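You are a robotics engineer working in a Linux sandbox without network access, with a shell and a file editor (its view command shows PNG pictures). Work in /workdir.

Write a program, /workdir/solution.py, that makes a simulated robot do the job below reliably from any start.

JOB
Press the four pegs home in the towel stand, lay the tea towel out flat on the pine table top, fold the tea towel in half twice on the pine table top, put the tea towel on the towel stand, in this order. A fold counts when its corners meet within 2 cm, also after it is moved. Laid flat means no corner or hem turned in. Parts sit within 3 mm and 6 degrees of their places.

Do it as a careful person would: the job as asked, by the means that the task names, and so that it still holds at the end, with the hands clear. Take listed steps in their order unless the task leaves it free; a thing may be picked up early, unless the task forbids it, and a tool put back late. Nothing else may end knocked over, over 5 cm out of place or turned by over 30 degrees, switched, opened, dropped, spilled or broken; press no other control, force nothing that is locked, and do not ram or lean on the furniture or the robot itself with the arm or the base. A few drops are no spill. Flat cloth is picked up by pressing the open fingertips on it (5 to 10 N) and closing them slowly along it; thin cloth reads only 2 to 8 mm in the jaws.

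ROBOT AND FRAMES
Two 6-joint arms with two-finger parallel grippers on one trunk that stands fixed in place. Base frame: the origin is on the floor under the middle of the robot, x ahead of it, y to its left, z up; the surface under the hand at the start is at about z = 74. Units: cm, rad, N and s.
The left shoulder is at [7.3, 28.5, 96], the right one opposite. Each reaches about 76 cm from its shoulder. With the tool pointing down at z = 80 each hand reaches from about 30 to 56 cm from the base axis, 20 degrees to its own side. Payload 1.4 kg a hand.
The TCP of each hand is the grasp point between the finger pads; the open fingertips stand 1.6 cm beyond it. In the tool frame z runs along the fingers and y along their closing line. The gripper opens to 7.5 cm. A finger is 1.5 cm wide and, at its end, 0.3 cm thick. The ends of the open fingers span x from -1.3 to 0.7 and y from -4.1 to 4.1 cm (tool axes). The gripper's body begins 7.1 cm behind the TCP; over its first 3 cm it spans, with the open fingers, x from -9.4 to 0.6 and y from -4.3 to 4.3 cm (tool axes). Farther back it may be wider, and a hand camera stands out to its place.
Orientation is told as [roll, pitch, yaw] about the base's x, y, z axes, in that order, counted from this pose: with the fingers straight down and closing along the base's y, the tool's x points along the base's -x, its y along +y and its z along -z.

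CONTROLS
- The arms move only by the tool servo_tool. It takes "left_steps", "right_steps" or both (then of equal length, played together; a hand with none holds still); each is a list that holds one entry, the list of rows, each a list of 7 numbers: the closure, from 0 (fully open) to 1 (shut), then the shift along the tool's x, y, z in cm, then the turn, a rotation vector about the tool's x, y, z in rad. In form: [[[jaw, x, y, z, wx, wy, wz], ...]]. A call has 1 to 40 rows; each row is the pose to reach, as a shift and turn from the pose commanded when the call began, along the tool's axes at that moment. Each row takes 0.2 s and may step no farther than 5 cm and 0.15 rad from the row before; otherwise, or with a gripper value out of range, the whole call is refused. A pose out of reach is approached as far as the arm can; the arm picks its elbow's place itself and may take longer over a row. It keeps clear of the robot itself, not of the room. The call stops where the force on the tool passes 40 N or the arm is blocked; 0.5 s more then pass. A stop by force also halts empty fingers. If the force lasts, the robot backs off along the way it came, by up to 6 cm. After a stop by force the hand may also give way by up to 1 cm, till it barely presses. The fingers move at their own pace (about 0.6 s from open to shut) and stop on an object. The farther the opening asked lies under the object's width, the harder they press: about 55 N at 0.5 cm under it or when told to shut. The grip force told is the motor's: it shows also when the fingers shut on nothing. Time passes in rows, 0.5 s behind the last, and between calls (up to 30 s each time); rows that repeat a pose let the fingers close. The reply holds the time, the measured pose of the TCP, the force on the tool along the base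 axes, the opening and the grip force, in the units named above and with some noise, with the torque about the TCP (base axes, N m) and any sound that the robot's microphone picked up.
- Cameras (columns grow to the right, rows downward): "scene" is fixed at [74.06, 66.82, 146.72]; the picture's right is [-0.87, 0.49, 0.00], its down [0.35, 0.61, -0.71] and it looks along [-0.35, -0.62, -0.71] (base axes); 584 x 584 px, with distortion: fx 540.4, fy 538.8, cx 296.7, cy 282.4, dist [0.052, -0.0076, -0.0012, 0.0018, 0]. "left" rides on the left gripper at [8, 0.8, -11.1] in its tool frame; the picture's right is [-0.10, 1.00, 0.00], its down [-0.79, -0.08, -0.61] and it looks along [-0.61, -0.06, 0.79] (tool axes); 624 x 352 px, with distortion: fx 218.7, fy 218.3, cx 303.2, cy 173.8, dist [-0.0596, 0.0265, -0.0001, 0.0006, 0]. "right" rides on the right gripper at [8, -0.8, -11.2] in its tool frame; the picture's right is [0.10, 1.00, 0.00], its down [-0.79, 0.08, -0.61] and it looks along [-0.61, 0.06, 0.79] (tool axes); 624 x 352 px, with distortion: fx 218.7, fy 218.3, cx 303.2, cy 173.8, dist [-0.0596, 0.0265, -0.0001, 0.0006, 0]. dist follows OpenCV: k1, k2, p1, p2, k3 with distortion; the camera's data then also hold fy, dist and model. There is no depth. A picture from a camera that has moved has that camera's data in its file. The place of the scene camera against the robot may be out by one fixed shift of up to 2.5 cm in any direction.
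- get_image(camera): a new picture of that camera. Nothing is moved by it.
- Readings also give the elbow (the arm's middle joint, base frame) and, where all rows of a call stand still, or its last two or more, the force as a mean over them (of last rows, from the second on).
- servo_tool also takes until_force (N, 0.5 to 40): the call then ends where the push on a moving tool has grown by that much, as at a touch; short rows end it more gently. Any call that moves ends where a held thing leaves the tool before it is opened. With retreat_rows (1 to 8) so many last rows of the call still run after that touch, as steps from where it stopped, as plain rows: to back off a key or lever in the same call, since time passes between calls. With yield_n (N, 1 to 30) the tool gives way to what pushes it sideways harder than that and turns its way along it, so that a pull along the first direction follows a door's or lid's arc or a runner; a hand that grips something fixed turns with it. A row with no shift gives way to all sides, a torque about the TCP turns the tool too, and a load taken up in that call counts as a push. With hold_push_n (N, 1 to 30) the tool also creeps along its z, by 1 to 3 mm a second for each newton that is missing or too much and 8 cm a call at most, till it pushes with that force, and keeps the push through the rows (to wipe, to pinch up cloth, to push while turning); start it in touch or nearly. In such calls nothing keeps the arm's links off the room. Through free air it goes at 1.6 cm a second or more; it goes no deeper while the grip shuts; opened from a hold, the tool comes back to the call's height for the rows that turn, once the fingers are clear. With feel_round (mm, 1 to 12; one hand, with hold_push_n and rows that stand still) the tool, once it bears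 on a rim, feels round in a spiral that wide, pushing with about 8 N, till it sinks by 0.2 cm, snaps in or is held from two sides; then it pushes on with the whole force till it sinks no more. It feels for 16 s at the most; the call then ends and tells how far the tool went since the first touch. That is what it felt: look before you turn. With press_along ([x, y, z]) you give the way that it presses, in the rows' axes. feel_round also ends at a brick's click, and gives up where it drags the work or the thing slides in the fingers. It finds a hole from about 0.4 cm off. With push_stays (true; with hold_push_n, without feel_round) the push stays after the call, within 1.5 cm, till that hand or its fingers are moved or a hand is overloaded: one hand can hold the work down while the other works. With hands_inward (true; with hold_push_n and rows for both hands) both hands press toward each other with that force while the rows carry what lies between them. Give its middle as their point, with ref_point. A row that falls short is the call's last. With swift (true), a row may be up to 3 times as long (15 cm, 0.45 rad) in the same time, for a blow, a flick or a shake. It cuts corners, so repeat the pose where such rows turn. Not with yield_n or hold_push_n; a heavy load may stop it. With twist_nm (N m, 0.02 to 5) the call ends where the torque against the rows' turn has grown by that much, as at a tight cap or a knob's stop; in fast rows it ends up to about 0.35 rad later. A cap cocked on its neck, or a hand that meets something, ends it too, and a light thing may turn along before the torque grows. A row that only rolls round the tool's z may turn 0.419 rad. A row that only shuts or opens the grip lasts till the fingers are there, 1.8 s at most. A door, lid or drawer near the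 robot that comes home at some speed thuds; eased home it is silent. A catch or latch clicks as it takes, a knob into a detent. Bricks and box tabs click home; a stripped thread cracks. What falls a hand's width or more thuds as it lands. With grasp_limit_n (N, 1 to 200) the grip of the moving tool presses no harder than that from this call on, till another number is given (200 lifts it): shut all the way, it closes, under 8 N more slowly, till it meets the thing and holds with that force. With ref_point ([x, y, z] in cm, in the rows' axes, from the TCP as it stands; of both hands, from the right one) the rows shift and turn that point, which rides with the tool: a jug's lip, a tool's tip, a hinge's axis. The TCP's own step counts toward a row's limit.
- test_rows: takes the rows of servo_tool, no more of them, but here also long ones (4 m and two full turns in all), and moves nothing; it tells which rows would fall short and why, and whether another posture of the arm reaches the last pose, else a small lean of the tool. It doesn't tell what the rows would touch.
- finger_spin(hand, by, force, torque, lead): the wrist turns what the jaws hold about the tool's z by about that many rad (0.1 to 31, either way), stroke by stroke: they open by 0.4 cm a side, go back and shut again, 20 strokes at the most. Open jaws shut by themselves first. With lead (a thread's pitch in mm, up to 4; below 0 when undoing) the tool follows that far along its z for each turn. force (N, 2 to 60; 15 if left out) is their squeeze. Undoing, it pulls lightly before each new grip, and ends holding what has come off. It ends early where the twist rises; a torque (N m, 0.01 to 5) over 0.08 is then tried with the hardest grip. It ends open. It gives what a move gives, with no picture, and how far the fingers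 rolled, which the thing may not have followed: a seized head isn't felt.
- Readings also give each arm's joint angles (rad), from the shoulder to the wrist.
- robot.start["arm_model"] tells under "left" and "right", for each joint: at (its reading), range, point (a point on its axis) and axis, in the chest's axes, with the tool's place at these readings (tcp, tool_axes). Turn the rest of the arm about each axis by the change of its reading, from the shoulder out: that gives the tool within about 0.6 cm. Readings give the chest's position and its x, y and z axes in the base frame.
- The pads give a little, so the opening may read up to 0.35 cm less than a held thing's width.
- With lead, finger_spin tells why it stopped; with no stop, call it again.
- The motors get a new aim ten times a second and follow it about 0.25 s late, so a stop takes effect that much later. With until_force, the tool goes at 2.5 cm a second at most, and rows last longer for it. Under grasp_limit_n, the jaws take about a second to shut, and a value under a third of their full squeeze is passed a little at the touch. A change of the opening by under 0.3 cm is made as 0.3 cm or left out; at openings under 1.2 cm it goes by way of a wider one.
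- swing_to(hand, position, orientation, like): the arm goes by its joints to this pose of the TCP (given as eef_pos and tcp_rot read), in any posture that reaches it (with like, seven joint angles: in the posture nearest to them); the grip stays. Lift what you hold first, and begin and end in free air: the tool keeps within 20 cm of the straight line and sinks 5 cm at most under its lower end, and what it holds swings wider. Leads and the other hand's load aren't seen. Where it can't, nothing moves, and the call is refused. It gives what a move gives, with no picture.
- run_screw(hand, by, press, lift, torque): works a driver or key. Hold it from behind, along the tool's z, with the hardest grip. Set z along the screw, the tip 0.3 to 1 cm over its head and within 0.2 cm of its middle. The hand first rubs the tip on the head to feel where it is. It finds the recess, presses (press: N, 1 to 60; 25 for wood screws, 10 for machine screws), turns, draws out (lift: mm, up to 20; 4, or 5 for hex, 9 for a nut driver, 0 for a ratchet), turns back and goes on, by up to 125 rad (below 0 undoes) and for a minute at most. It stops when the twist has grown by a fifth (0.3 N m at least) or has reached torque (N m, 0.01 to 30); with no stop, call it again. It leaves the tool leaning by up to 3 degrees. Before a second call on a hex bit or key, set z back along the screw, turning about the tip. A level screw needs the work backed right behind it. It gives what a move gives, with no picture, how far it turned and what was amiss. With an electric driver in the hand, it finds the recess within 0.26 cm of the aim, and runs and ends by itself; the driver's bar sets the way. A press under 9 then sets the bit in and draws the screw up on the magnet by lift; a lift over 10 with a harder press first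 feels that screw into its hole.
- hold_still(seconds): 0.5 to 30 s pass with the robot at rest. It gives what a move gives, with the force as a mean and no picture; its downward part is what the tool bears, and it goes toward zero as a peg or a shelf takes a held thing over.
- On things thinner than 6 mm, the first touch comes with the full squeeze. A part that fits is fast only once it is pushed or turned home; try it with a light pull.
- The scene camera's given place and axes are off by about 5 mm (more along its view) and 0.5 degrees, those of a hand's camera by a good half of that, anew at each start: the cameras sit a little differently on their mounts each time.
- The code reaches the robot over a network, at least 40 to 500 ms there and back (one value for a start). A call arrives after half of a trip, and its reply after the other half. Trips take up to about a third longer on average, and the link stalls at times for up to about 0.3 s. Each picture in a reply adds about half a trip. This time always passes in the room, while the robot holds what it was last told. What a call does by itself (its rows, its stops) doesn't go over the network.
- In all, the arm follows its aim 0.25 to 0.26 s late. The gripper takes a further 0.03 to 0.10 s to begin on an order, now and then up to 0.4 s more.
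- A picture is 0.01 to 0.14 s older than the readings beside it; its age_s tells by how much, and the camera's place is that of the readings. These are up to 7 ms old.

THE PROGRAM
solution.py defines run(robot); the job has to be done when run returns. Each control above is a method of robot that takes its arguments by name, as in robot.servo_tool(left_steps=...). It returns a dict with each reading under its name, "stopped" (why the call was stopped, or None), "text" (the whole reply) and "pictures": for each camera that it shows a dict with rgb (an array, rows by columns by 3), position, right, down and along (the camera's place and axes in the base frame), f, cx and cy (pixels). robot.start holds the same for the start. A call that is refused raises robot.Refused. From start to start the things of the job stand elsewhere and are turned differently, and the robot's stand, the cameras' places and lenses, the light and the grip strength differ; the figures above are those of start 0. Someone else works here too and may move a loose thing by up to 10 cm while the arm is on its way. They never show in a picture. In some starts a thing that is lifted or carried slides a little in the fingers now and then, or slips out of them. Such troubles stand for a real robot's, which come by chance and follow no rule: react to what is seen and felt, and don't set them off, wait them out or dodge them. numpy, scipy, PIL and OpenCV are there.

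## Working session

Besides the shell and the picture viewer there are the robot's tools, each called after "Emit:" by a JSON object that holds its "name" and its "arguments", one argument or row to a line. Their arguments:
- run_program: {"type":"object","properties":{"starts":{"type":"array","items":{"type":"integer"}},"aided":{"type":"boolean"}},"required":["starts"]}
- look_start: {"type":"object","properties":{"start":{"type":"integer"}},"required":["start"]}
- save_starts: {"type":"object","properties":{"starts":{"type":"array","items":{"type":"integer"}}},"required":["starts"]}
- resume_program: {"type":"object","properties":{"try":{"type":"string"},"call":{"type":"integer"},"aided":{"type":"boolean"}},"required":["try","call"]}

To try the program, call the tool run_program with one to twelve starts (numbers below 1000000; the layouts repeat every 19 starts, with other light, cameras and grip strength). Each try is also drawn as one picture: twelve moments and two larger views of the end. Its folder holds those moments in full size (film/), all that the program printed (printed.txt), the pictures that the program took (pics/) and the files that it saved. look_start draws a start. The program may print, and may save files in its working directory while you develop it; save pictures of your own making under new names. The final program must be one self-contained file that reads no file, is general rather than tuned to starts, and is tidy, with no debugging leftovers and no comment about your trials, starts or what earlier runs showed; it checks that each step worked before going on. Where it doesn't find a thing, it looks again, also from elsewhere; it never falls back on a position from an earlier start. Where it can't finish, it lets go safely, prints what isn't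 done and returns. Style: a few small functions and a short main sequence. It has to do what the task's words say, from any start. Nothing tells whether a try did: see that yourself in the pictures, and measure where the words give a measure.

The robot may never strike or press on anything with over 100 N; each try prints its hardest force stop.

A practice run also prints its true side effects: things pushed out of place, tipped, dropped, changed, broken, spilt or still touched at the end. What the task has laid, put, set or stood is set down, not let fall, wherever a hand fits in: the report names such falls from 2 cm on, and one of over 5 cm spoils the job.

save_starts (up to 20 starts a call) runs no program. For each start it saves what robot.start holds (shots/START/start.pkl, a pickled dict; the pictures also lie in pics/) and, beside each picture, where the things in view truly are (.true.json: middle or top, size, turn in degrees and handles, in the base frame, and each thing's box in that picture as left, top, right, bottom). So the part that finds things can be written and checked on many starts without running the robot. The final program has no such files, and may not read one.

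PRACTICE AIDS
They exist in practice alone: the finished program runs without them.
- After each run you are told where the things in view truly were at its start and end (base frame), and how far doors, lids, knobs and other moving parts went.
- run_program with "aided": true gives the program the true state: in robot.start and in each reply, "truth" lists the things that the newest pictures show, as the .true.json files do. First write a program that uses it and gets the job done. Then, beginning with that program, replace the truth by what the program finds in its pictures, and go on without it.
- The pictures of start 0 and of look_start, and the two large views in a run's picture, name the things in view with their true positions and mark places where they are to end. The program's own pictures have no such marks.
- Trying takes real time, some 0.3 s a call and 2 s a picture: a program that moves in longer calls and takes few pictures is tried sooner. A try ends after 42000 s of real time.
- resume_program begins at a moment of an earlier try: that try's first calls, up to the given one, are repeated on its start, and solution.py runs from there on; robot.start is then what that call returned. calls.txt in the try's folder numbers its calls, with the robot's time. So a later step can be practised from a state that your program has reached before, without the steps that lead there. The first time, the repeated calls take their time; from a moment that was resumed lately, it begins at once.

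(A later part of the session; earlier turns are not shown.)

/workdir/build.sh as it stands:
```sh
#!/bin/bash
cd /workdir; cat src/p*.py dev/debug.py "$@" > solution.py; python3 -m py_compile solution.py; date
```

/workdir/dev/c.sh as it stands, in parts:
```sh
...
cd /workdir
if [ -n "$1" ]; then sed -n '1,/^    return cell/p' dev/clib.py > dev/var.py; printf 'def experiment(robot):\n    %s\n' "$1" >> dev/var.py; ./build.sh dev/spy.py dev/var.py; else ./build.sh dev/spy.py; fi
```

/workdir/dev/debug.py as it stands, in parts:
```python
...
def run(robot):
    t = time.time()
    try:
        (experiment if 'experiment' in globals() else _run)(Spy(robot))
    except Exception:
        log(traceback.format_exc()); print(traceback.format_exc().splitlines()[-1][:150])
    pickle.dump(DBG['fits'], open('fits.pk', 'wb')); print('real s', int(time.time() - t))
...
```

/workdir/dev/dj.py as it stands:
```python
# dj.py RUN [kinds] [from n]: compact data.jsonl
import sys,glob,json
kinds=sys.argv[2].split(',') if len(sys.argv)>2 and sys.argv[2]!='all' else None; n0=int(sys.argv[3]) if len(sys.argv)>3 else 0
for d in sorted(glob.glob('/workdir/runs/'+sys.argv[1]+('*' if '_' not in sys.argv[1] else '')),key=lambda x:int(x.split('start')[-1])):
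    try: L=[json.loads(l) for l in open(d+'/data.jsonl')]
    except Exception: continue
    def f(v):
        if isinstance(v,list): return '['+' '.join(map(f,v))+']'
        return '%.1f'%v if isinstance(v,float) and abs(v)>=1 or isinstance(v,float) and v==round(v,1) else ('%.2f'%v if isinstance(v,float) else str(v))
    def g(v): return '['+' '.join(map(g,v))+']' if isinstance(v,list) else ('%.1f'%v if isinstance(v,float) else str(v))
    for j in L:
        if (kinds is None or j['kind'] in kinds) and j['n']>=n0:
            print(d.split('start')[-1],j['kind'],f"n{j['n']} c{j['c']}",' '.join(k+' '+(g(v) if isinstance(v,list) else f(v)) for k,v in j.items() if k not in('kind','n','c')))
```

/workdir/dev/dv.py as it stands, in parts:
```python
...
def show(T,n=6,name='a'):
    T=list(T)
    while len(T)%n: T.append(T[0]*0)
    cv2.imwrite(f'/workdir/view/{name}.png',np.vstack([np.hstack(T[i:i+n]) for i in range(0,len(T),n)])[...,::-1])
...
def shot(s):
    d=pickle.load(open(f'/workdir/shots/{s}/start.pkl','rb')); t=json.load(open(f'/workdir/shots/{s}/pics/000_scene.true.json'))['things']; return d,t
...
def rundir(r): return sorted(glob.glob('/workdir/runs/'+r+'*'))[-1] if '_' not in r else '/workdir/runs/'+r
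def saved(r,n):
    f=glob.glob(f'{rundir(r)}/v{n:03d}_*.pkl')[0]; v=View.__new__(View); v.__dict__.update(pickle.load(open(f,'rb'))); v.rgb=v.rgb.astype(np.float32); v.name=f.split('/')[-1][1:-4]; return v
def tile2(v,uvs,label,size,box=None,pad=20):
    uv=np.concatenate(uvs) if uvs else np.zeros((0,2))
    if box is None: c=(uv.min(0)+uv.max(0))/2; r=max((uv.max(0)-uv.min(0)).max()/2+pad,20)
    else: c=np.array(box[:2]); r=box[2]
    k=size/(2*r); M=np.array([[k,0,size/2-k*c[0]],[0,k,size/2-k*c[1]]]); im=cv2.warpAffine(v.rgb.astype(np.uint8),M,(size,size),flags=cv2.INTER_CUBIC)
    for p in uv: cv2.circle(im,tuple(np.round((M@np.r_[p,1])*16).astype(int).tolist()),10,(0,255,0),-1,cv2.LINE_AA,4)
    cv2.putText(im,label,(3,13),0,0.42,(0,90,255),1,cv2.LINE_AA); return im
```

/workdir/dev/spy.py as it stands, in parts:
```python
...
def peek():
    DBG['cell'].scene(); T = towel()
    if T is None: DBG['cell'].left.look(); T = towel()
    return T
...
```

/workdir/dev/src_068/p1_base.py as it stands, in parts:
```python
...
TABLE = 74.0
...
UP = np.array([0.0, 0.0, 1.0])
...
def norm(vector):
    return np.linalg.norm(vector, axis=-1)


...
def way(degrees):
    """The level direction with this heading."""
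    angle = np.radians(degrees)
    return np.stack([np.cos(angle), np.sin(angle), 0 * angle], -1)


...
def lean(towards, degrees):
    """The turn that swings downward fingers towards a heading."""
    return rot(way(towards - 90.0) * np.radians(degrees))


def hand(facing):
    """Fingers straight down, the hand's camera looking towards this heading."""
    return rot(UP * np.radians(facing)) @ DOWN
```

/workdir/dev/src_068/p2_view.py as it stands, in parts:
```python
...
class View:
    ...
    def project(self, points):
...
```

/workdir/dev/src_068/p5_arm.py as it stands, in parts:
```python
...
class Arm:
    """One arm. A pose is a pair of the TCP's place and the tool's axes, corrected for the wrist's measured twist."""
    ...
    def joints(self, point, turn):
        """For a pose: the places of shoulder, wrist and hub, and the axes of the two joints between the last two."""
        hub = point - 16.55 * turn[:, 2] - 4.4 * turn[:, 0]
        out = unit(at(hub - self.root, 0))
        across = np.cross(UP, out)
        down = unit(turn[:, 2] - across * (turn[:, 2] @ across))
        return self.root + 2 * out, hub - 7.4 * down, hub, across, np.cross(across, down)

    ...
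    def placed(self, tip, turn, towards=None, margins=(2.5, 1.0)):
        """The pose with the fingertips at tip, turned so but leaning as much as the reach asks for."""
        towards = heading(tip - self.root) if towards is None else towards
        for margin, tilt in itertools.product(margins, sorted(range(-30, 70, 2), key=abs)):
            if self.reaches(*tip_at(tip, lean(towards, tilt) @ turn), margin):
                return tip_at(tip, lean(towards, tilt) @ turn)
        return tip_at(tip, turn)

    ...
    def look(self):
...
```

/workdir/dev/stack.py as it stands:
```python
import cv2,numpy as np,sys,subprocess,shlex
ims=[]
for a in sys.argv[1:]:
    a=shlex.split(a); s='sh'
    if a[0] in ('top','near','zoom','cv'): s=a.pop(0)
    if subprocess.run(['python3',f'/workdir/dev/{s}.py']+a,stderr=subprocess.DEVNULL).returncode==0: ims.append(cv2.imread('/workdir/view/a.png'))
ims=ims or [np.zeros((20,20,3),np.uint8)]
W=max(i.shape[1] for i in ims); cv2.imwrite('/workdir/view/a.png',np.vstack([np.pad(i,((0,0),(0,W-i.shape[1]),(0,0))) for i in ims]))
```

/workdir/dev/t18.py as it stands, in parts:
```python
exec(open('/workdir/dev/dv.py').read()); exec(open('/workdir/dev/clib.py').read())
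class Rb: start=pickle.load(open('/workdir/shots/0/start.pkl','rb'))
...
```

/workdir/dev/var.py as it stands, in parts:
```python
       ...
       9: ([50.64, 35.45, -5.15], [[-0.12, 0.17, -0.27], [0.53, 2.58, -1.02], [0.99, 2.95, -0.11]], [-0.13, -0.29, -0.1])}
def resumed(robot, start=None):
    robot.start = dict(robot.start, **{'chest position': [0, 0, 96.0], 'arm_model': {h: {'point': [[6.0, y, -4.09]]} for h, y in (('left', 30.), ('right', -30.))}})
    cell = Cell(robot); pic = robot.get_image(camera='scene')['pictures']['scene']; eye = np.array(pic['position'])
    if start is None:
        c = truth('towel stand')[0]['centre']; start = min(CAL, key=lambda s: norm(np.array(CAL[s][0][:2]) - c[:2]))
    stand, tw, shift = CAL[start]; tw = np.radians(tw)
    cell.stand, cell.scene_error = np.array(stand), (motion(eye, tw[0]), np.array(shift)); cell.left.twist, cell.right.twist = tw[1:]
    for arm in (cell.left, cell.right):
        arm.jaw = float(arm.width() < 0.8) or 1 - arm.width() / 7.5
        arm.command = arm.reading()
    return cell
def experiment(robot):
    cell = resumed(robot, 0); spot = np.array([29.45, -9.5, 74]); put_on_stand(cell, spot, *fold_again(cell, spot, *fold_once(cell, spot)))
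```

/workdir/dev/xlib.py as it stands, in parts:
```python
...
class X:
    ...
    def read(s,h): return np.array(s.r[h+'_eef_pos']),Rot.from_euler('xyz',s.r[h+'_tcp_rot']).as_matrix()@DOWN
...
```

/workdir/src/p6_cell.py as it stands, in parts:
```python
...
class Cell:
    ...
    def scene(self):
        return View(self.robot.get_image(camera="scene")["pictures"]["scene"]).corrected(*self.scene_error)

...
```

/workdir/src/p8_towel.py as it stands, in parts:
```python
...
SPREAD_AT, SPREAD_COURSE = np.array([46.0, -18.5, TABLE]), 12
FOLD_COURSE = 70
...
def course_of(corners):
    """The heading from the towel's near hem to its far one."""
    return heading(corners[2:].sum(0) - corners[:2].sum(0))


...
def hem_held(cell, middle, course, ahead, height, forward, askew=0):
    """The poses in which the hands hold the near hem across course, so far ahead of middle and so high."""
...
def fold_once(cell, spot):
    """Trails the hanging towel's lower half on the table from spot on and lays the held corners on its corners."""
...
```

View /workdir/view/a.png

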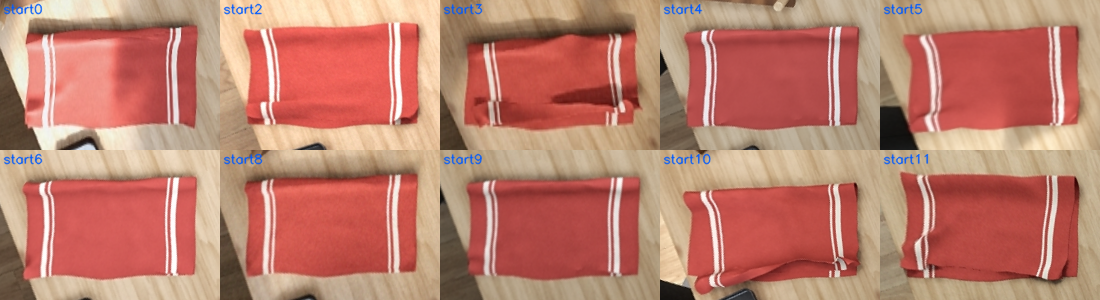

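```bash
cd /workdir && cat > dev/mk.py <<'E'
# mk.py RUN_start "experiment file": build a resume experiment with that try's calibration
import sys,re,subprocess
log=open(f'/workdir/runs/{sys.argv[1]}/log.txt').read(); m=re.findall(r'calibration (\[.*?\]) (\[\[.*?\]\]) (\[.*?\])',log)[-1]
lib=open('/workdir/dev/clib.py').read(); lib=lib[lib.index('def resumed'):lib.index('    return cell')+16]
body=open(sys.argv[2]).read() if sys.argv[2].endswith('.py') else 'def experiment(robot):\n    cell = resumed(robot)\n    '+sys.argv[2]+'\n'
open('/workdir/dev/var.py','w').write(f'\n\nCAL = {{0: ({", ".join(m)})}}\n'+lib.replace('start=None','start=0')+'\n'+'\n'.join(sys.argv[3:])+'\n'+body)
subprocess.run(['/workdir/build.sh','dev/spy.py','dev/var.py'])
E
cat > dev/e8.py <<'E'
def experiment(robot):
    global together
    cell = resumed(robot); T = peek(); c = np.array(T['own_corners']); c[:, 2] = TABLE
    _t = together
    def together(*st, **k):
        if SHOW and len(st) > 1:
            for s in st[:-1]: _t(s, **dict(k, rest=0)); cell.scene(); cell.left.look()
            st = st[-1:]
        _t(*st, **k)
        if SHOW: cell.scene(); cell.left.look()
    together(hem_held(cell, c[:2].mean(0), course_of(c), 4, 20, 20), hem_held(cell, SPREAD_AT, FOLD_COURSE - 30, -2, 42, 45), step=2.5)
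    fold_once(cell, np.array([29.2, -7.5, 74]))
E
python3 dev/mk.py 090_start3 dev/e8.py SHOW=1
```

```text
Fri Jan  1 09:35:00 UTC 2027
```

Emit:
{"name": "resume_program", "arguments": {
  "try": "090_start3",
  "call": 259,
  "aided": true
}}

```text
start 3: the program ran to its end; ended at 437 s after 90 calls; force stops 0; side effects: none; picture: runs/091_start3/film.png
truly, at the start (base frame, cm): towel stand middle [51.1, 34.1, 74.8], turned -65.0 degrees; pine peg middle [35.9, -23.3, 77.4], turned -89.0 degrees; pine peg middle [36.0, -28.5, 77.4], turned -89.0 degrees; pine peg middle [36.1, -33.7, 77.4], turned -89.0 degrees; pine peg middle [36.2, -38.9, 77.4], turned -89.0 degrees; tea towel middle [58.4, -30.0, 75.2], its own corners [[44.1, -16.1, 74.1], [46.0, -40.4, 74.1], [71.2, -42.7, 74.1], [70.9, -19.5, 74.1]], 48% lying open; pine table top top [69.5, 40.0, 74.0], turned -90.0 degrees; towel stand top [51.1, 34.1, 75.7], turned -65.0 degrees; peg tray middle [36.1, -31.1, 74.6], turned -89.0 degrees
truly, at the end (base frame, cm): towel stand middle [50.9, 34.1, 74.8], turned -65.0 degrees; pine peg middle [67.2, 28.3, 77.5], turned -20.0 degrees; pine peg middle [56.8, 50.4, 77.5], turned 9.0 degrees; pine peg middle [45.1, 17.9, 77.5], turned -16.0 degrees; pine peg middle [34.7, 40.0, 77.5], turned 29.0 degrees; tea towel middle [50.5, -5.6, 74.3], its own corners [[33.9, -3.3, 74.3], [62.8, -16.0, 76.0], [61.5, -20.0, 74.1], [30.9, -5.6, 74.1]], 49% lying open; pine table top top [69.5, 40.0, 74.0], turned -90.0 degrees; towel stand top [50.9, 34.1, 75.7], turned -65.0 degrees; peg tray middle [36.1, -31.1, 74.6], turned -89.0 degrees
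real s 235
```

```bash
cd /workdir; cat > dev/t30.py <<'E'
# t30.py RUN ns size: scene pictures cropped about the held hem
exec(open('/workdir/dev/dv.py').read())
T=[]; size=int(sys.argv[3])
for f in sorted(glob.glob(rundir(sys.argv[1])+'/v*_scene.pkl')):
    n=int(f.split('/')[-1][1:4]); a,b=map(int,sys.argv[2].split('-'))
    if a<=n<=b:
        v=saved(sys.argv[1],n); t=[t for t in v.truth if t['name']=='tea towel']
        if not t: continue
        c=np.array(t[0]['own_corners']); P=v.project(c[:2]); m=v.project(c[:2].mean(0)-3*UP)
        T.append(tile2(v,[P],v.name[:3]+' h%.0f d%.1f'%(c[0,2]-74,norm(c[0]-c[1])),size,(*m,norm(P[0]-P[1])*0.62)))
show(T,1200//size)
E
python3 dev/t30.py 091 1-40 200; python3 dev/dj.py 091 fold1
```

```text
3 fold1 n46 c70 AD [3.3 -2.0 0.2] BC [4.3 0.1 1.9] D [31.2 -5.4 0.1] course 70.7
```

View /workdir/view/a.png

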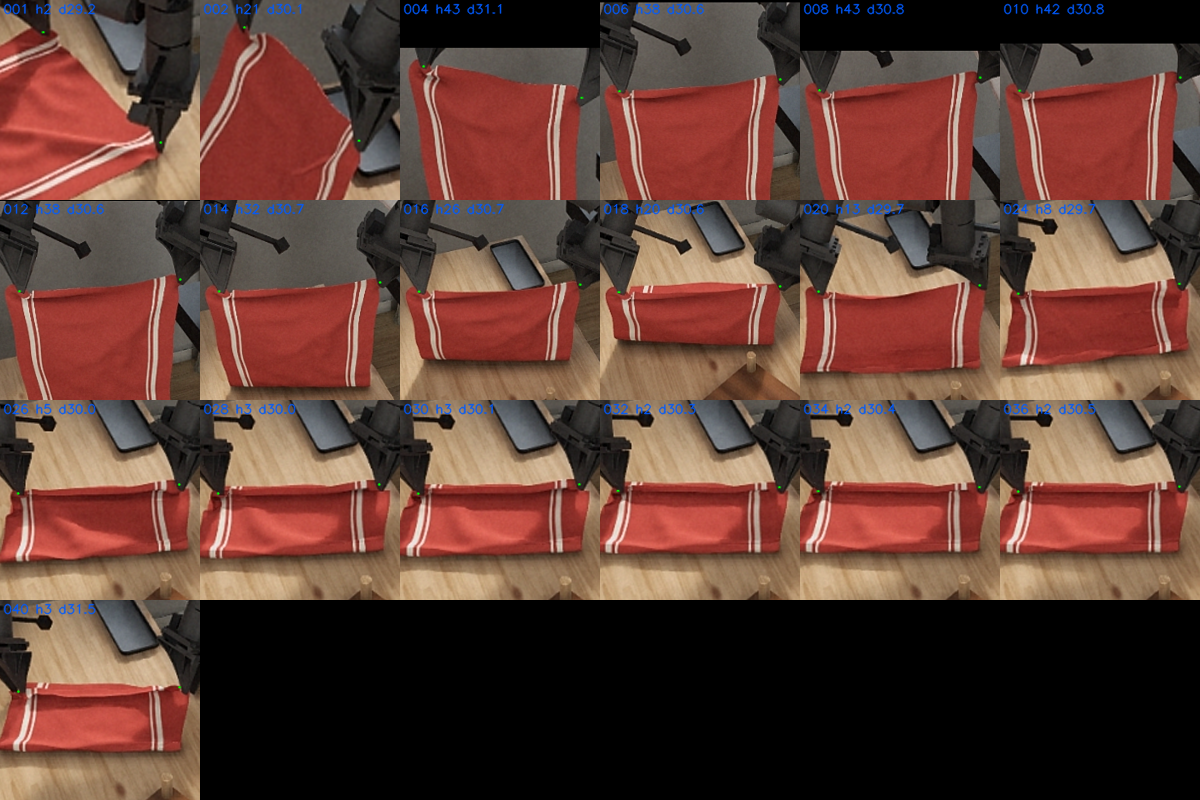

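```bash
cd /workdir && cat > dev/e8.py <<'E'
class Done(Exception): pass
def hem_held(cell, middle, course, ahead, height, forward, askew=0):
    middle, half = middle + ahead * way(course) + height * UP, HALF * way(course + 90)
    outward = np.interp(course, [SPREAD_COURSE, FOLD_COURSE], [SPREAD_COURSE, -40])
    return {cell.left: cell.left.placed(middle + half, lean(outward, 0.8 * forward) @ hand(course - 90 - askew)),
            cell.right: cell.right.placed(middle - half - np.interp(height, [15, 36], [0, DROP]) * UP,
                                          lean(course, FW * forward) @ hand(course - 90 + TURN * (forward > 0)))}
def experiment(robot):
    global iron, lay_onto
    cell = resumed(robot); T = peek(); c = np.array(T['own_corners']); c[:, 2] = TABLE
    def iron(*a): raise Done
    _l = lay_onto
    def lay_onto(cell, tips, course):
        cell.scene(); _l(cell, {a: (t + IN * way(course + (90 if a is cell.right else -90)), R) for a, (t, R) in tips.items()}, course)
    together(hem_held(cell, c[:2].mean(0), course_of(c), 4, 20, 20), hem_held(cell, SPREAD_AT, FOLD_COURSE - 30, -2, 42, 45), step=2.5)
    cell.scene()
    with contextlib.suppress(Done): fold_once(cell, np.array([29.2, -7.5, 74]))
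E
python3 dev/mk.py 090_start3 dev/e8.py "HALF,DROP,FW,TURN,IN=14.0,1.5,1,0,0.4"
```

```text
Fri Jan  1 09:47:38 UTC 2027
```

Emit:
{"name": "resume_program", "arguments": {
  "try": "090_start3",
  "call": 259,
  "aided": true
}}

```text
start 3: the program ran to its end; ended at 384 s after 23 calls; force stops 0; side effects: none; picture: runs/092_start3/film.png
truly, at the start (base frame, cm): towel stand middle [51.1, 34.1, 74.8], turned -65.0 degrees; pine peg middle [35.9, -23.3, 77.4], turned -89.0 degrees; pine peg middle [36.0, -28.5, 77.4], turned -89.0 degrees; pine peg middle [36.1, -33.7, 77.4], turned -89.0 degrees; pine peg middle [36.2, -38.9, 77.4], turned -89.0 degrees; tea towel middle [58.4, -30.0, 75.2], its own corners [[44.1, -16.1, 74.1], [46.0, -40.4, 74.1], [71.2, -42.7, 74.1], [70.9, -19.5, 74.1]], 48% lying open; pine table top top [69.5, 40.0, 74.0], turned -90.0 degrees; towel stand top [51.1, 34.1, 75.7], turned -65.0 degrees; peg tray middle [36.1, -31.1, 74.6], turned -89.0 degrees
truly, at the end (base frame, cm): towel stand middle [50.9, 34.1, 74.8], turned -65.0 degrees; pine peg middle [67.2, 28.3, 77.5], turned -20.0 degrees; pine peg middle [56.8, 50.4, 77.5], turned 9.0 degrees; pine peg middle [45.1, 17.9, 77.5], turned -16.0 degrees; pine peg middle [34.7, 40.0, 77.5], turned 29.0 degrees; tea towel middle [50.3, -4.4, 74.3], its own corners [[31.3, -7.1, 75.0], [62.2, -18.1, 74.3], [62.2, -19.6, 74.1], [30.7, -6.6, 74.1]], 53% lying open; pine table top top [69.5, 40.0, 74.0], turned -90.0 degrees; towel stand top [50.9, 34.1, 75.7], turned -65.0 degrees; peg tray middle [36.1, -31.1, 74.6], turned -89.0 degrees
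real s 84
```

```bash
cd /workdir && python3 dev/mk.py 090_start3 dev/e8.py "HALF,DROP,FW,TURN,IN=14.8,1.0,0.6,25,0.2"
```

```text
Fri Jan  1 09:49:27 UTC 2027
```

Emit:
{"name": "resume_program", "arguments": {
  "try": "090_start3",
  "call": 259,
  "aided": true
}}

```text
start 3: the program ran to its end; ended at 398 s after 29 calls; force stops 0; side effects: none; picture: runs/093_start3/film.png
truly, at the start (base frame, cm): towel stand middle [51.1, 34.1, 74.8], turned -65.0 degrees; pine peg middle [35.9, -23.3, 77.4], turned -89.0 degrees; pine peg middle [36.0, -28.5, 77.4], turned -89.0 degrees; pine peg middle [36.1, -33.7, 77.4], turned -89.0 degrees; pine peg middle [36.2, -38.9, 77.4], turned -89.0 degrees; tea towel middle [58.4, -30.0, 75.2], its own corners [[44.1, -16.1, 74.1], [46.0, -40.4, 74.1], [71.2, -42.7, 74.1], [70.9, -19.5, 74.1]], 48% lying open; pine table top top [69.5, 40.0, 74.0], turned -90.0 degrees; towel stand top [51.1, 34.1, 75.7], turned -65.0 degrees; peg tray middle [36.1, -31.1, 74.6], turned -89.0 degrees
truly, at the end (base frame, cm): towel stand middle [50.9, 34.1, 74.8], turned -65.0 degrees; pine peg middle [67.2, 28.3, 77.5], turned -20.0 degrees; pine peg middle [56.8, 50.4, 77.5], turned 9.0 degrees; pine peg middle [45.1, 17.9, 77.5], turned -16.0 degrees; pine peg middle [34.7, 40.0, 77.5], turned 29.0 degrees; tea towel middle [49.4, -4.7, 74.3], its own corners [[31.0, -7.9, 74.7], [61.9, -17.9, 74.3], [61.5, -18.9, 74.1], [30.0, -7.0, 74.1]], 51% lying open; pine table top top [69.5, 40.0, 74.0], turned -90.0 degrees; towel stand top [50.9, 34.1, 75.7], turned -65.0 degrees; peg tray middle [36.1, -31.1, 74.6], turned -89.0 degrees
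real s 131
```

```bash
cd /workdir; for r in 092 093; do python3 dev/t30.py $r 1-40 200; cp view/a.png view/$r.png; python3 dev/dj.py $r corner,fold1; grep '!!\|Error\|Trouble' runs/$r*/log.txt | cut -c1-200; done; python3 -c "
import cv2,numpy as np
cv2.imwrite('view/a.png',np.vstack([cv2.imread(f'view/{r}.png') for r in ('092','093')]))"
```

```text
3 corner n3 c7 which D inward 25 found [30.2 -6.8] true [[0.5 -0.1 0.1]]
3 corner n4 c8 which C inward 115 found [62.5 -18.9] true [[-0.3 0.3 0.1]]
3 fold1 n10 c23 AD [-0.3 -0.7 0.9] BC [1.4 0.5 0.2] D [30.7 -6.6 0.1] course 69.5
3 corner n3 c7 which D inward 25 found [33.1 -6.2] true [[0.2 -0.1 0.1]]
3 corner n4 c8 which C inward 115 found [66.3 -14.3] true [[-0.1 0.1 0.1]]
3 corner n5 c11 which D inward 25 found [29.6 -7.2] true [[0.4 -0.0 0.1]]
3 corner n6 c12 which C inward 115 found [61.9 -18.5] true [[-0.2 0.2 0.1]]
3 fold1 n12 c29 AD [-0.5 -1.2 0.6] BC [1.1 -0.1 0.2] D [30.0 -7.0 0.1] course 70.7
```

View /workdir/view/a.png

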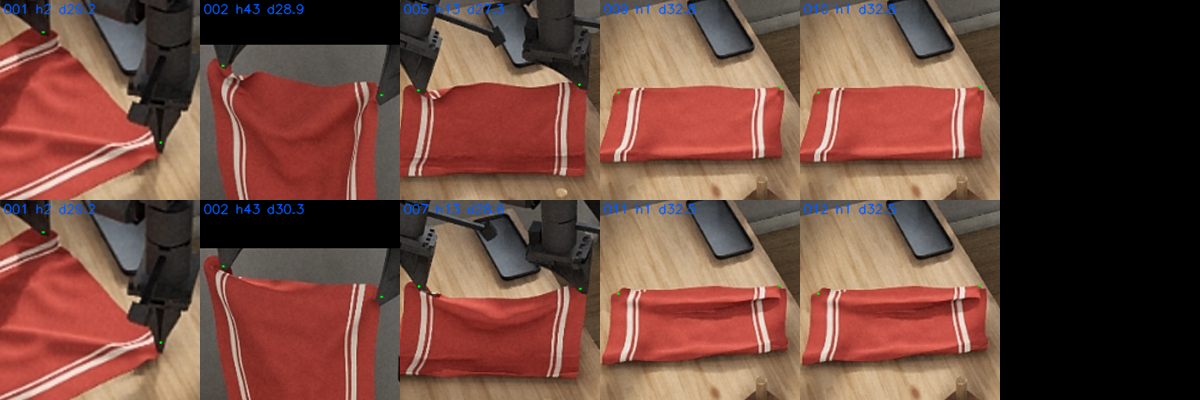

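```bash
cd /workdir && cat > dev/t31.py <<'E'
exec(open('/workdir/dev/dv.py').read())
d,t=shot(0); print(np.array(d['arm_model']['right']['range']).round(2).tolist())
class R: start=d
for s in (0,2,3,4,5,6,8,9,10,11):
    r='090_start%d'%s; L=[json.loads(l) for l in open(rundir(r)+'/data.jsonl')]; o=[]
    for j in [j for j in L if j['kind']=='release'][:2]:
        v=saved(r,j['n']); a=Arm(R,j['side']); sh,w,*_=a.joints(*v.read); o.append('%s span %.1f q %s'%(j['side'][0],norm(w-sh),np.round(v.q,2).tolist()))
    print(s,*o)
E
python3 dev/t31.py; grep -h '!!' runs/090_start12/log.txt runs/088_start8/log.txt | grep -v snap | cut -c1-250; grep -v "fit\|shifts" runs/090_start1/log.txt | sed -n '8,30p' | cut -c1-230
```

```text
[[-2.58, 3.02], [-1.54, 2.06], [0.0, 0.0], [0.03, 3.05], [-1.54, 1.54], [0.03, 3.11], [-2.06, 2.06]]
0 r span 49.9 q [0.03, 1.24, 0.0, 0.77, 0.85, 0.96, -0.43] l span 47.8 q [1.16, 1.13, 0.0, 1.01, 1.04, 2.07, 0.01]
2 r span 50.4 q [0.05, 1.29, 0.0, 0.68, 0.9, 0.92, -0.36] l span 45.8 q [1.15, 1.04, 0.0, 1.2, 0.92, 2.06, -0.04]
3 r span 51.3 q [0.06, 1.39, 0.0, 0.48, 0.94, 0.9, -0.38] l span 47.3 q [1.14, 1.11, 0.0, 1.06, 0.98, 2.11, -0.1]
4 r span 50.3 q [0.03, 1.28, 0.0, 0.69, 0.9, 0.98, -0.41] l span 48.4 q [1.18, 1.17, 0.0, 0.96, 1.06, 2.12, -0.09]
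5 r span 50.3 q [0.07, 1.27, 0.0, 0.7, 0.87, 0.96, -0.48] l span 46.5 q [1.2, 1.07, 0.0, 1.14, 0.9, 2.08, -0.02]
6 r span 49.7 q [0.06, 1.23, 0.0, 0.78, 0.81, 0.94, -0.44] l span 46.0 q [1.18, 1.04, 0.0, 1.19, 0.9, 2.09, -0.01]
8 r span 50.3 q [0.06, 1.29, 0.0, 0.7, 0.79, 0.93, -0.45] l span 47.1 q [1.17, 1.09, 0.0, 1.08, 0.96, 2.06, 0.05]
9 r span 50.1 q [0.05, 1.24, 0.0, 0.73, 0.9, 0.96, -0.44] l span 46.1 q [1.2, 1.05, 0.0, 1.17, 0.9, 2.1, -0.03]
10 r span 51.6 q [0.04, 1.49, 0.0, 0.28, 1.16, 0.89, -0.44] l span 45.7 q [1.21, 1.03, 0.0, 1.21, 0.83, 2.12, 0.04]
11 r span 50.1 q [0.08, 1.26, 0.0, 0.72, 0.86, 0.99, -0.4] l span 46.9 q [1.13, 1.09, 0.0, 1.11, 1.0, 2.06, -0.07]
 453.6 c265 p92   !! right hand out of reach, approached as far as the arm can row 1 (row 1: the arm can't take that pose from this posture; short by 0.9 cm and 0.0 rad)
 454.7 c266 p92   !! right hand out of reach, approached as far as the arm can row 1 (row 1: the arm can't take that pose from this posture; short by 2.3 cm and 0.07 rad)
 455.7 c267 p92   !! right hand out of reach, approached as far as the arm can row 1 (row 1: the arm can't take that pose from this posture; short by 1.5 cm and 0.035 rad)
 456.8 c268 p92   !! right hand out of reach, approached as far as the arm can row 1 (row 1: the arm can't take that pose from this posture; short by 2.5 cm and 0.07 rad)
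 342.7 c254 p88   !! right hand out of reach, approached as far as the arm can row 1 (row 1: the arm can't take that pose from this posture; short by 0.7 cm and 0.0 rad)
 343.5 c255 p88   !! right hand out of reach, approached as far as the arm can row 1 (row 1: the arm is stretched; short by 1.7 cm and 0.035 rad)
 427.6 c323 p104   !! left hand out of reach, approached as far as the arm can row 2 (row 2: the arm would meet the other arm; short by 2.0 cm and 0.035 rad)
 428.4 c324 p104   !! left hand out of reach, approached as far as the arm can row 1 (row 1: the arm would meet the other arm; short by 2.2 cm and 0.035 rad)
 429.2 c325 p104   !! left hand out of reach, approached as far as the arm can row 1 (row 1: the arm would meet the other arm; short by 2.1 cm and 0.017 rad)
 430.0 c326 p104   !! left hand out of reach, approached as far as the arm can row 1 (row 1: the arm would meet the other arm; short by 2.2 cm and 0.017 rad)
  83.7 c54 p22 peck [0.02, 0.06, 0.0] foot [-0.39, -0.33, -0.1] hole [-0.37, -0.27, -0.1] land [-0.19, 0.24, -0.1] 1.64 [true [67.2, 41.0, 78.6] tilt 1 inhand [1.4, -0.1, 0.4] tohole [0.03, 0.05]]
  86.2 c55 p22   !! servo_tool snap None
  88.0 c56 p22 press 13 -1.74 -1.19
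  88.0 c56 p22 home [-0.98, -0.16, -1.06]
  91.3 c59 p23 DONE [true [66.7, 41.1, 77.5] tilt 1 inhand [3.4, -0.4, 6.7] tohole [0.0, 0.12]]
 109.8 c72 p27 carried 1.64 [true [39.5, -4.2, 80.4] tilt 0 inhand [0.3, 0.0, 1.2] tohole ]
 128.6 c86 p32 held [0.87, 0.14, 3.92] 14 [true [39.5, -3.9, 80.3] tilt 1 inhand [0.7, 0.6, 0.9] tohole ]
 136.3 c91 p34   !! servo_tool None stopped in row 6 (left hand): the force on the tool passed its limit at 40 N (the readings are from after the stop); the commanded pose is now the measured one
 138.0 c93 p35 peck [3.17, 0.68, 0.0] foot [-1.32, 0.76, -0.42] hole [1.84, 1.44, -0.42] land [-1.94, 0.86, -0.42] 1.64 [true [56.9, 19.0, 78.7] tilt 1 inhand [2.2, 0.3, 0.2] tohole [1.42, -0.8]]
 139.7 c94 p35   !! servo_tool None stopped in row 2 (left hand): the force on the tool passed its limit at 40 N (the readings are from after the stop); the commanded pose is now the measured one
 139.7 c94 p35   !! left hand out of reach, approached as far as the arm can row 1 (row 1: the arm can't take that pose from this posture; short by 1.0 cm and 0.0 rad)
 143.7 c97 p36 carried 1.64 [true [40.6, -4.5, 82.2] tilt 6 inhand [-0.1, 0.3, 0.2] tohole ]
 149.1 c100 p36 RETRY the peg did not go into its hole
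 171.6 c116 p41 held [0.85, 0.16, 4.33] 14 [true [39.5, -3.5, 80.2] tilt 1 inhand [0.7, 0.6, 1.3] tohole ]
 178.1 c121 p43   !! servo_tool None stopped in row 2 (left hand): the force on the tool passed its limit at 40 N (the readings are from after the stop); the commanded pose is now the measured one
 178.1 c121 p43   !! left hand out of reach, approached as far as the arm can row 1 (row 1: the arm can't take that pose from this posture; short by 0.5 cm and 0.0 rad)
 181.8 c124 p44 carried 1.64 [true [42.9, -5.5, 83.5] tilt 8 inhand [-1.6, 0.4, -0.1] tohole ]
 187.3 c127 p44 RETRY the peg did not go into its hole
 209.6 c143 p49 held [2.14, -0.73, 4.83] 14 [true [41.4, -3.8, 77.0] tilt 0 inhand [2.8, -0.2, 4.8] tohole ]
 209.6 c143 p49 RETRY the peg is not in the fingers
 232.8 c159 p54 held [1.95, 0.0, 4.61] 14 [true [38.6, -2.2, 74.9] tilt 90 inhand [6.4, -1.1, 5.9] tohole ]
 232.8 c159 p54 RETRY the peg is not in the fingers
 260.6 c178 p59 carried 1.64 [true [40.1, -4.4, 79.5] tilt 3 inhand [0.8, 0.1, 1.1] tohole ]
```

```bash
cd /workdir && cat > dev/t32.py <<'E'
exec(open('/workdir/dev/dv.py').read())
d,t=shot(0)
class R: start=d
a=Arm(R,'left')
for n in (20,21,22,33,34,35,42,43):
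    v=saved('090_start1',n); sh,w,*_=a.joints(*v.read); print(n,'span %.1f'%norm(w-sh),np.round(v.q,2).tolist(),v.read[0])
import re
for run in ('084','088','090'):
  o=[]
  for dd in sorted(glob.glob(f'/workdir/runs/{run}*'),key=lambda x:int(x.split('start')[-1])):
    r=dd.split('/')[-1]; T=open(dd+'/log.txt').read(); oo=[]
    for m in re.finditer(r'p(\d+) held \[.*?\] (\d+)',T):
        try: v=saved(r,int(m[1])+3); sh,w,*_=a.joints(*v.read); oo.append('%s:%.1f'%(m[2],norm(w-sh)))
        except Exception: pass
    o.append(' '.join(oo)+' pk%d'%T.count('peck')+' F%d'%T.count('passed its limit'))
  if run=='090': print(*o,sep='\n')
E
python3 dev/t32.py; grep calib runs/090_start1/log.txt
```

```text
20 span 49.9 [-0.19, 1.19, 0.0, 0.76, 0.48, 1.56, 0.04] [68.65 41.67 81.12]
21 span 49.5 [-0.19, 1.16, 0.0, 0.82, 0.45, 1.55, 0.04] [68.34 41.63 81.17]
22 span 49.3 [-0.19, 1.15, 0.0, 0.85, 0.45, 1.55, 0.04] [67.96 41.56 80.99]
33 span 49.9 [0.22, 1.04, 0.0, 0.75, 1.03, 1.56, 0.04] [58.01 18.22 85.52]
34 span 50.8 [0.22, 1.17, 0.0, 0.6, 1.03, 1.56, 0.05] [59.85 17.16 83.06]
35 span 51.1 [0.22, 1.27, 0.0, 0.53, 1.09, 1.56, 0.04] [58.81 17.82 79.77]
42 span 50.1 [0.21, 1.03, 0.0, 0.74, 1.06, 1.56, 0.04] [57.8  18.39 86.61]
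43 span 51.2 [0.22, 1.19, 0.0, 0.51, 1.1, 1.56, 0.05] [59.97 17.21 84.29]
24:49.7 24:49.6 10:32.4 10:32.1 pk6 F0
36:50.3 14:51.1 14:44.4 14:45.3 14:72.0 pk6 F3
36:49.1 28:50.0 10:37.4 10:33.6 pk8 F0
36:50.7 20:50.7 10:40.9 10:30.5 pk8 F0
40:49.8 26:49.7 10:41.3 10:32.0 pk8 F0
28:49.6 18:49.3 10:36.4 10:28.4 pk7 F0
30:48.9 20:49.4 10:36.0 10:29.8 pk8 F0
30:49.3 18:49.1 10:37.5 10:28.3 pk7 F0
30:50.0 22:49.1 10:36.7 10:30.2 pk8 F0
34:49.5 20:50.2 10:38.4 10:29.5 pk8 F0
42:49.6 26:49.2 10:42.3 10:31.8 pk9 F0
38:48.7 28:48.6 10:39.2 10:32.3 pk7 F0
  24.0 c14 p6 calibration [52.25, 34.68, -20.51] [[-0.38, -0.3, 0.04], [-0.93, 4.42, 2.59], [2.18, -0.13, -0.16]] [2.23, 0.27, -0.83] 8.34 [4, 4, 4, 3, 3] [51.6, 34.0, 74.8]
```

```bash
cd /workdir && python3 dev/dj.py 090_start2 corner,pinch,face,slide,reach 103 | cut -c1-170; grep span runs/090_start*/log.txt | cut -d/ -f2- | tr '\n' ' ' | sed 's/log.txt://g; s/090_//g'; python3 dev/dj.py 090 iron2,end | cut -c1-220
```

```text
2 slide n103 c304 asked [-1.7 -0.0] went [[-2.0 0.0 -0.2] [-1.7 0.1 0.0] [-1.8 0.0 0.0] [-1.9 0.0 -0.8]]
2 corner n104 c306 which AD inward 26 found [27.0 -9.1] true [[-0.1 -0.2 0.2] [0.5 1.1 -0.7]]
2 face n106 c320 side right w 0.24 jaws [[1.0 0.2 -2.3] [-0.6 0.2 -2.0]] at [[-2.3 -1.3 0.2] [-2.3 0.1 -0.7]] lean 34
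2 reach n106 c320 r [-0.3 -0.1]
2 corner n107 c323 which K inward -54 found [33.9 8.6] true [[-0.4 0.5 0.3]]
2 pinch n110 c331 side left w 0.0 jaws [] at [] roll -2.8 tilt 0 open 3.5
2 corner n111 c333 which K inward -54 found [33.8 8.8] true [[-0.5 0.2 0.2]]
2 pinch n114 c340 side left w 0.27 jaws [] at [] roll -2.5 tilt 0 open 3.5
2 corner n115 c344 which C inward 31 found None true [[6.7 3.4 1.9]]
2 corner n116 c345 which K inward -59 found None true [[-0.4 9.6 0.9]]
2 corner n117 c349 which BC inward 31 found None true [[6.6 3.6 0.9] [6.7 3.5 1.1]]
2 corner n118 c350 which K inward -59 found None true [[-0.5 9.9 0.3]]
2 corner n119 c354 which BC inward 31 found None true [[6.5 3.7 1.0] [6.6 3.7 1.1]]
2 corner n120 c355 which K inward -59 found None true [[-0.8 9.7 0.1]]
2 corner n121 c359 which BC inward 31 found None true [[6.7 4.0 1.0] [6.7 4.0 1.1]]
2 corner n122 c360 which K inward -59 found None true [[-0.8 10.1 0.1]]
2 corner n123 c364 which BC inward 31 found None true [[6.6 3.8 1.0] [6.8 3.9 1.1]]
2 corner n124 c365 which K inward -59 found None true [[-0.8 9.9 0.2]]
start0/ 525.0 c344 p116 span 15.82 start11/ 557.1 c334 p111 span 16.46 start2/ 538.6 c340 p114 span 16.24 start4/ 464.5 c326 p109 span 15.5 start5/ 498.0 c335 p109 span 17.53 start6/ 536.5 c331 p110 span 16.08 start8/ 435.3 c325 p107 span 15.98 start9/ 462.3 c332 p111 span 16.47 0 iron2 n126 c373 at [[0.8 -0.2 0.6] [0.1 -0.4 -0.1] [0.0 0.0 0.0] [1.3 0.4 0.3]] w0 1.6 w1 1.5 top 2.7
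0 iron2 n138 c416 at [[0.6 -0.5 0.6] [-0.2 -0.4 -0.1] [0.0 0.0 0.0] [1.4 0.5 0.3]] w0 1.8 w1 1.8 top 4.5
0 end n139 c418 miss [[0.2 -0.4 0.4] [-0.6 -0.3 -0.3] [-0.5 0.1 -0.2] [0.9 0.6 0.1]] worst 1.8 centre [0.7 0.3 0.8] open 0.26
4 iron2 n119 c356 at [[0.5 0.3 0.6] [0.1 -0.4 -0.1] [0.0 0.0 0.0] [1.0 1.3 0.4]] w0 2.0 w1 2.0 top 3.2
4 iron2 n131 c405 at [[0.1 0.7 0.7] [0.3 -0.5 0.0] [0.0 0.0 0.0] [0.6 1.7 0.5]] w0 2.4 w1 2.4 top 4.6
4 end n132 c407 miss [[-0.1 0.2 0.4] [0.0 -1.0 -0.3] [-0.2 -0.5 -0.3] [0.3 1.3 0.2]] worst 2.4 centre [1.7 1.3 0.8] open 0.26
5 iron2 n121 c371 at [[0.7 2.1 -0.3] [0.0 0.0 -0.2] [0.0 0.0 0.0] [2.3 4.5 -0.6]] w0 5.0 w1 5.1 top 2.7
5 iron2 n133 c416 at [[1.4 2.2 -0.3] [-0.3 -0.2 -0.1] [0.0 0.0 0.0] [3.7 4.7 -0.3]] w0 6.2 w1 6.3 top 4.2
5 end n134 c418 miss [[0.2 0.5 -0.1] [-1.5 -1.9 0.1] [-1.2 -1.7 0.2] [2.5 3.0 -0.1]] worst 6.3 centre [1.3 1.8 0.5] open 0.29
6 iron2 n120 c360 at [[0.7 0.3 0.6] [0.1 -0.7 -0.1] [0.0 0.0 0.0] [1.6 1.0 0.2]] w0 2.5 w1 2.4 top 3.1
6 iron2 n132 c406 at [[0.7 -0.0 0.6] [0.5 -0.6 -0.1] [0.0 0.0 0.0] [1.5 1.2 0.3]] w0 2.0 w1 2.0 top 4.1
6 end n133 c408 miss [[0.0 -0.2 0.4] [-0.2 -0.7 -0.3] [-0.7 -0.1 -0.2] [0.8 1.0 0.1]] worst 2.0 centre [1.0 0.4 0.7] open 0.27
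8 iron2 n117 c354 at [[0.8 -0.0 0.3] [0.2 -0.2 -0.1] [0.0 0.0 0.0] [1.2 0.4 0.2]] w0 1.4 w1 1.3 top 2.7
8 iron2 n129 c399 at [[0.8 0.2 0.4] [2.1 -0.1 -0.3] [0.0 0.0 0.0] [1.1 0.8 0.3]] w0 1.9 w1 2.1 top 4.0
8 end n130 c401 miss [[-0.2 -0.1 0.3] [1.1 -0.3 -0.4] [-1.0 -0.2 -0.1] [0.1 0.6 0.2]] worst 2.1 centre [-0.4 1.6 0.7] open 0.27
9 iron2 n121 c361 at [[0.3 0.3 0.3] [0.0 -0.7 -0.2] [0.0 0.0 0.0] [0.5 1.0 0.1]] w0 1.8 w1 1.8 top 3.2
9 iron2 n133 c406 at [[0.3 0.2 0.4] [0.2 -0.9 -0.2] [0.0 0.0 0.0] [0.8 1.3 0.1]] w0 2.2 w1 2.3 top 5.4
9 end n134 c408 miss [[-0.0 0.1 0.3] [-0.1 -1.0 -0.3] [-0.3 -0.1 -0.1] [0.5 1.1 0.0]] worst 2.3 centre [-0.6 0.8 1.0] open 0.22
11 iron2 n121 c362 at [[0.2 0.2 0.4] [0.7 -2.2 0.4] [0.0 0.0 0.0] [0.8 -1.0 0.5]] w0 2.3 w1 2.4 top 2.9
11 end n136 c416 miss [[-4.7 2.6 -0.1] [12.8 -7.2 0.5] [-4.4 2.9 -0.2] [-3.8 1.7 -0.1]] worst 20.2 centre [3.8 -1.0 1.0] open 0.3
```

```bash
cd /workdir && python3 dev/stack.py "090_start2 111,113,114,115,116 240 full" "090_start8 104,106,107,108,109 240 full"; python3 dev/dj.py 090 corner 108 | grep "inward 31\|inward -59" | awk '{print $1,$3,$6,$10,$11,$12,$13,$14,$15}' | tr '\n' ';' | cut -c1-1500
```

```text
0 n117 BC [31.0 -7.2] true [[-0.5 -0.4 0.1];0 n118 K [37.5 10.4] true [[-0.9 0.1 0.7]];2 n115 C None true [[6.7 3.4 1.9]] ;2 n116 K None true [[-0.4 9.6 0.9]] ;2 n117 BC None true [[6.6 3.6 0.9] [6.7;2 n118 K None true [[-0.5 9.9 0.3]] ;2 n119 BC None true [[6.5 3.7 1.0] [6.6;2 n120 K None true [[-0.8 9.7 0.1]] ;2 n121 BC None true [[6.7 4.0 1.0] [6.7;2 n122 K None true [[-0.8 10.1 0.1]] ;2 n123 BC None true [[6.6 3.8 1.0] [6.8;2 n124 K None true [[-0.8 9.9 0.2]] ;4 n110 BC [31.3 -6.9] true [[-0.2 -0.6 0.1];4 n111 K [37.3 10.9] true [[-0.6 0.2 0.7]];5 n110 BC [30.8 -2.0] true [[0.2 -1.3 1.3];5 n111 K [38.5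 14.3] true [[-0.5 -0.1 1.0]];5 n112 BC [29.8 -5.9] true [[0.2 -1.1 1.3];5 n113 K [37.2 10.6] true [[-0.7 -0.2 0.7]];6 n111 BC [31.2 -6.1] true [[-0.5 -0.2 0.1];6 n112 K [36.1 12.3] true [[-0.6 0.2 0.5]];8 n108 BC [29.8 -6.3] true [[-0.2 -0.4 0.1];8 n109 K [34.2 12.1] true [[-0.1 0.3 1.1]];8 n116 ABCD [28.4 -7.0] true [[1.0 0.1 0.6];8 n119 ABCD [28.2 -6.5] true [[0.9 0.2 0.5];8 n121 ABCD [26.8 -5.7] true [[0.7 0.1 0.6];9 n112 BC [30.6 -8.2] true [[-0.2 -0.4 0.1];9 n113 K [34.8 10.4] true [[-0.9 0.0 0.2]];11 n112 BC [30.3 -4.6] true [[0.4 -1.4 0.9];11 n113 K [37.1 12.6] true [[-0.5 0.3 0.2]];
```

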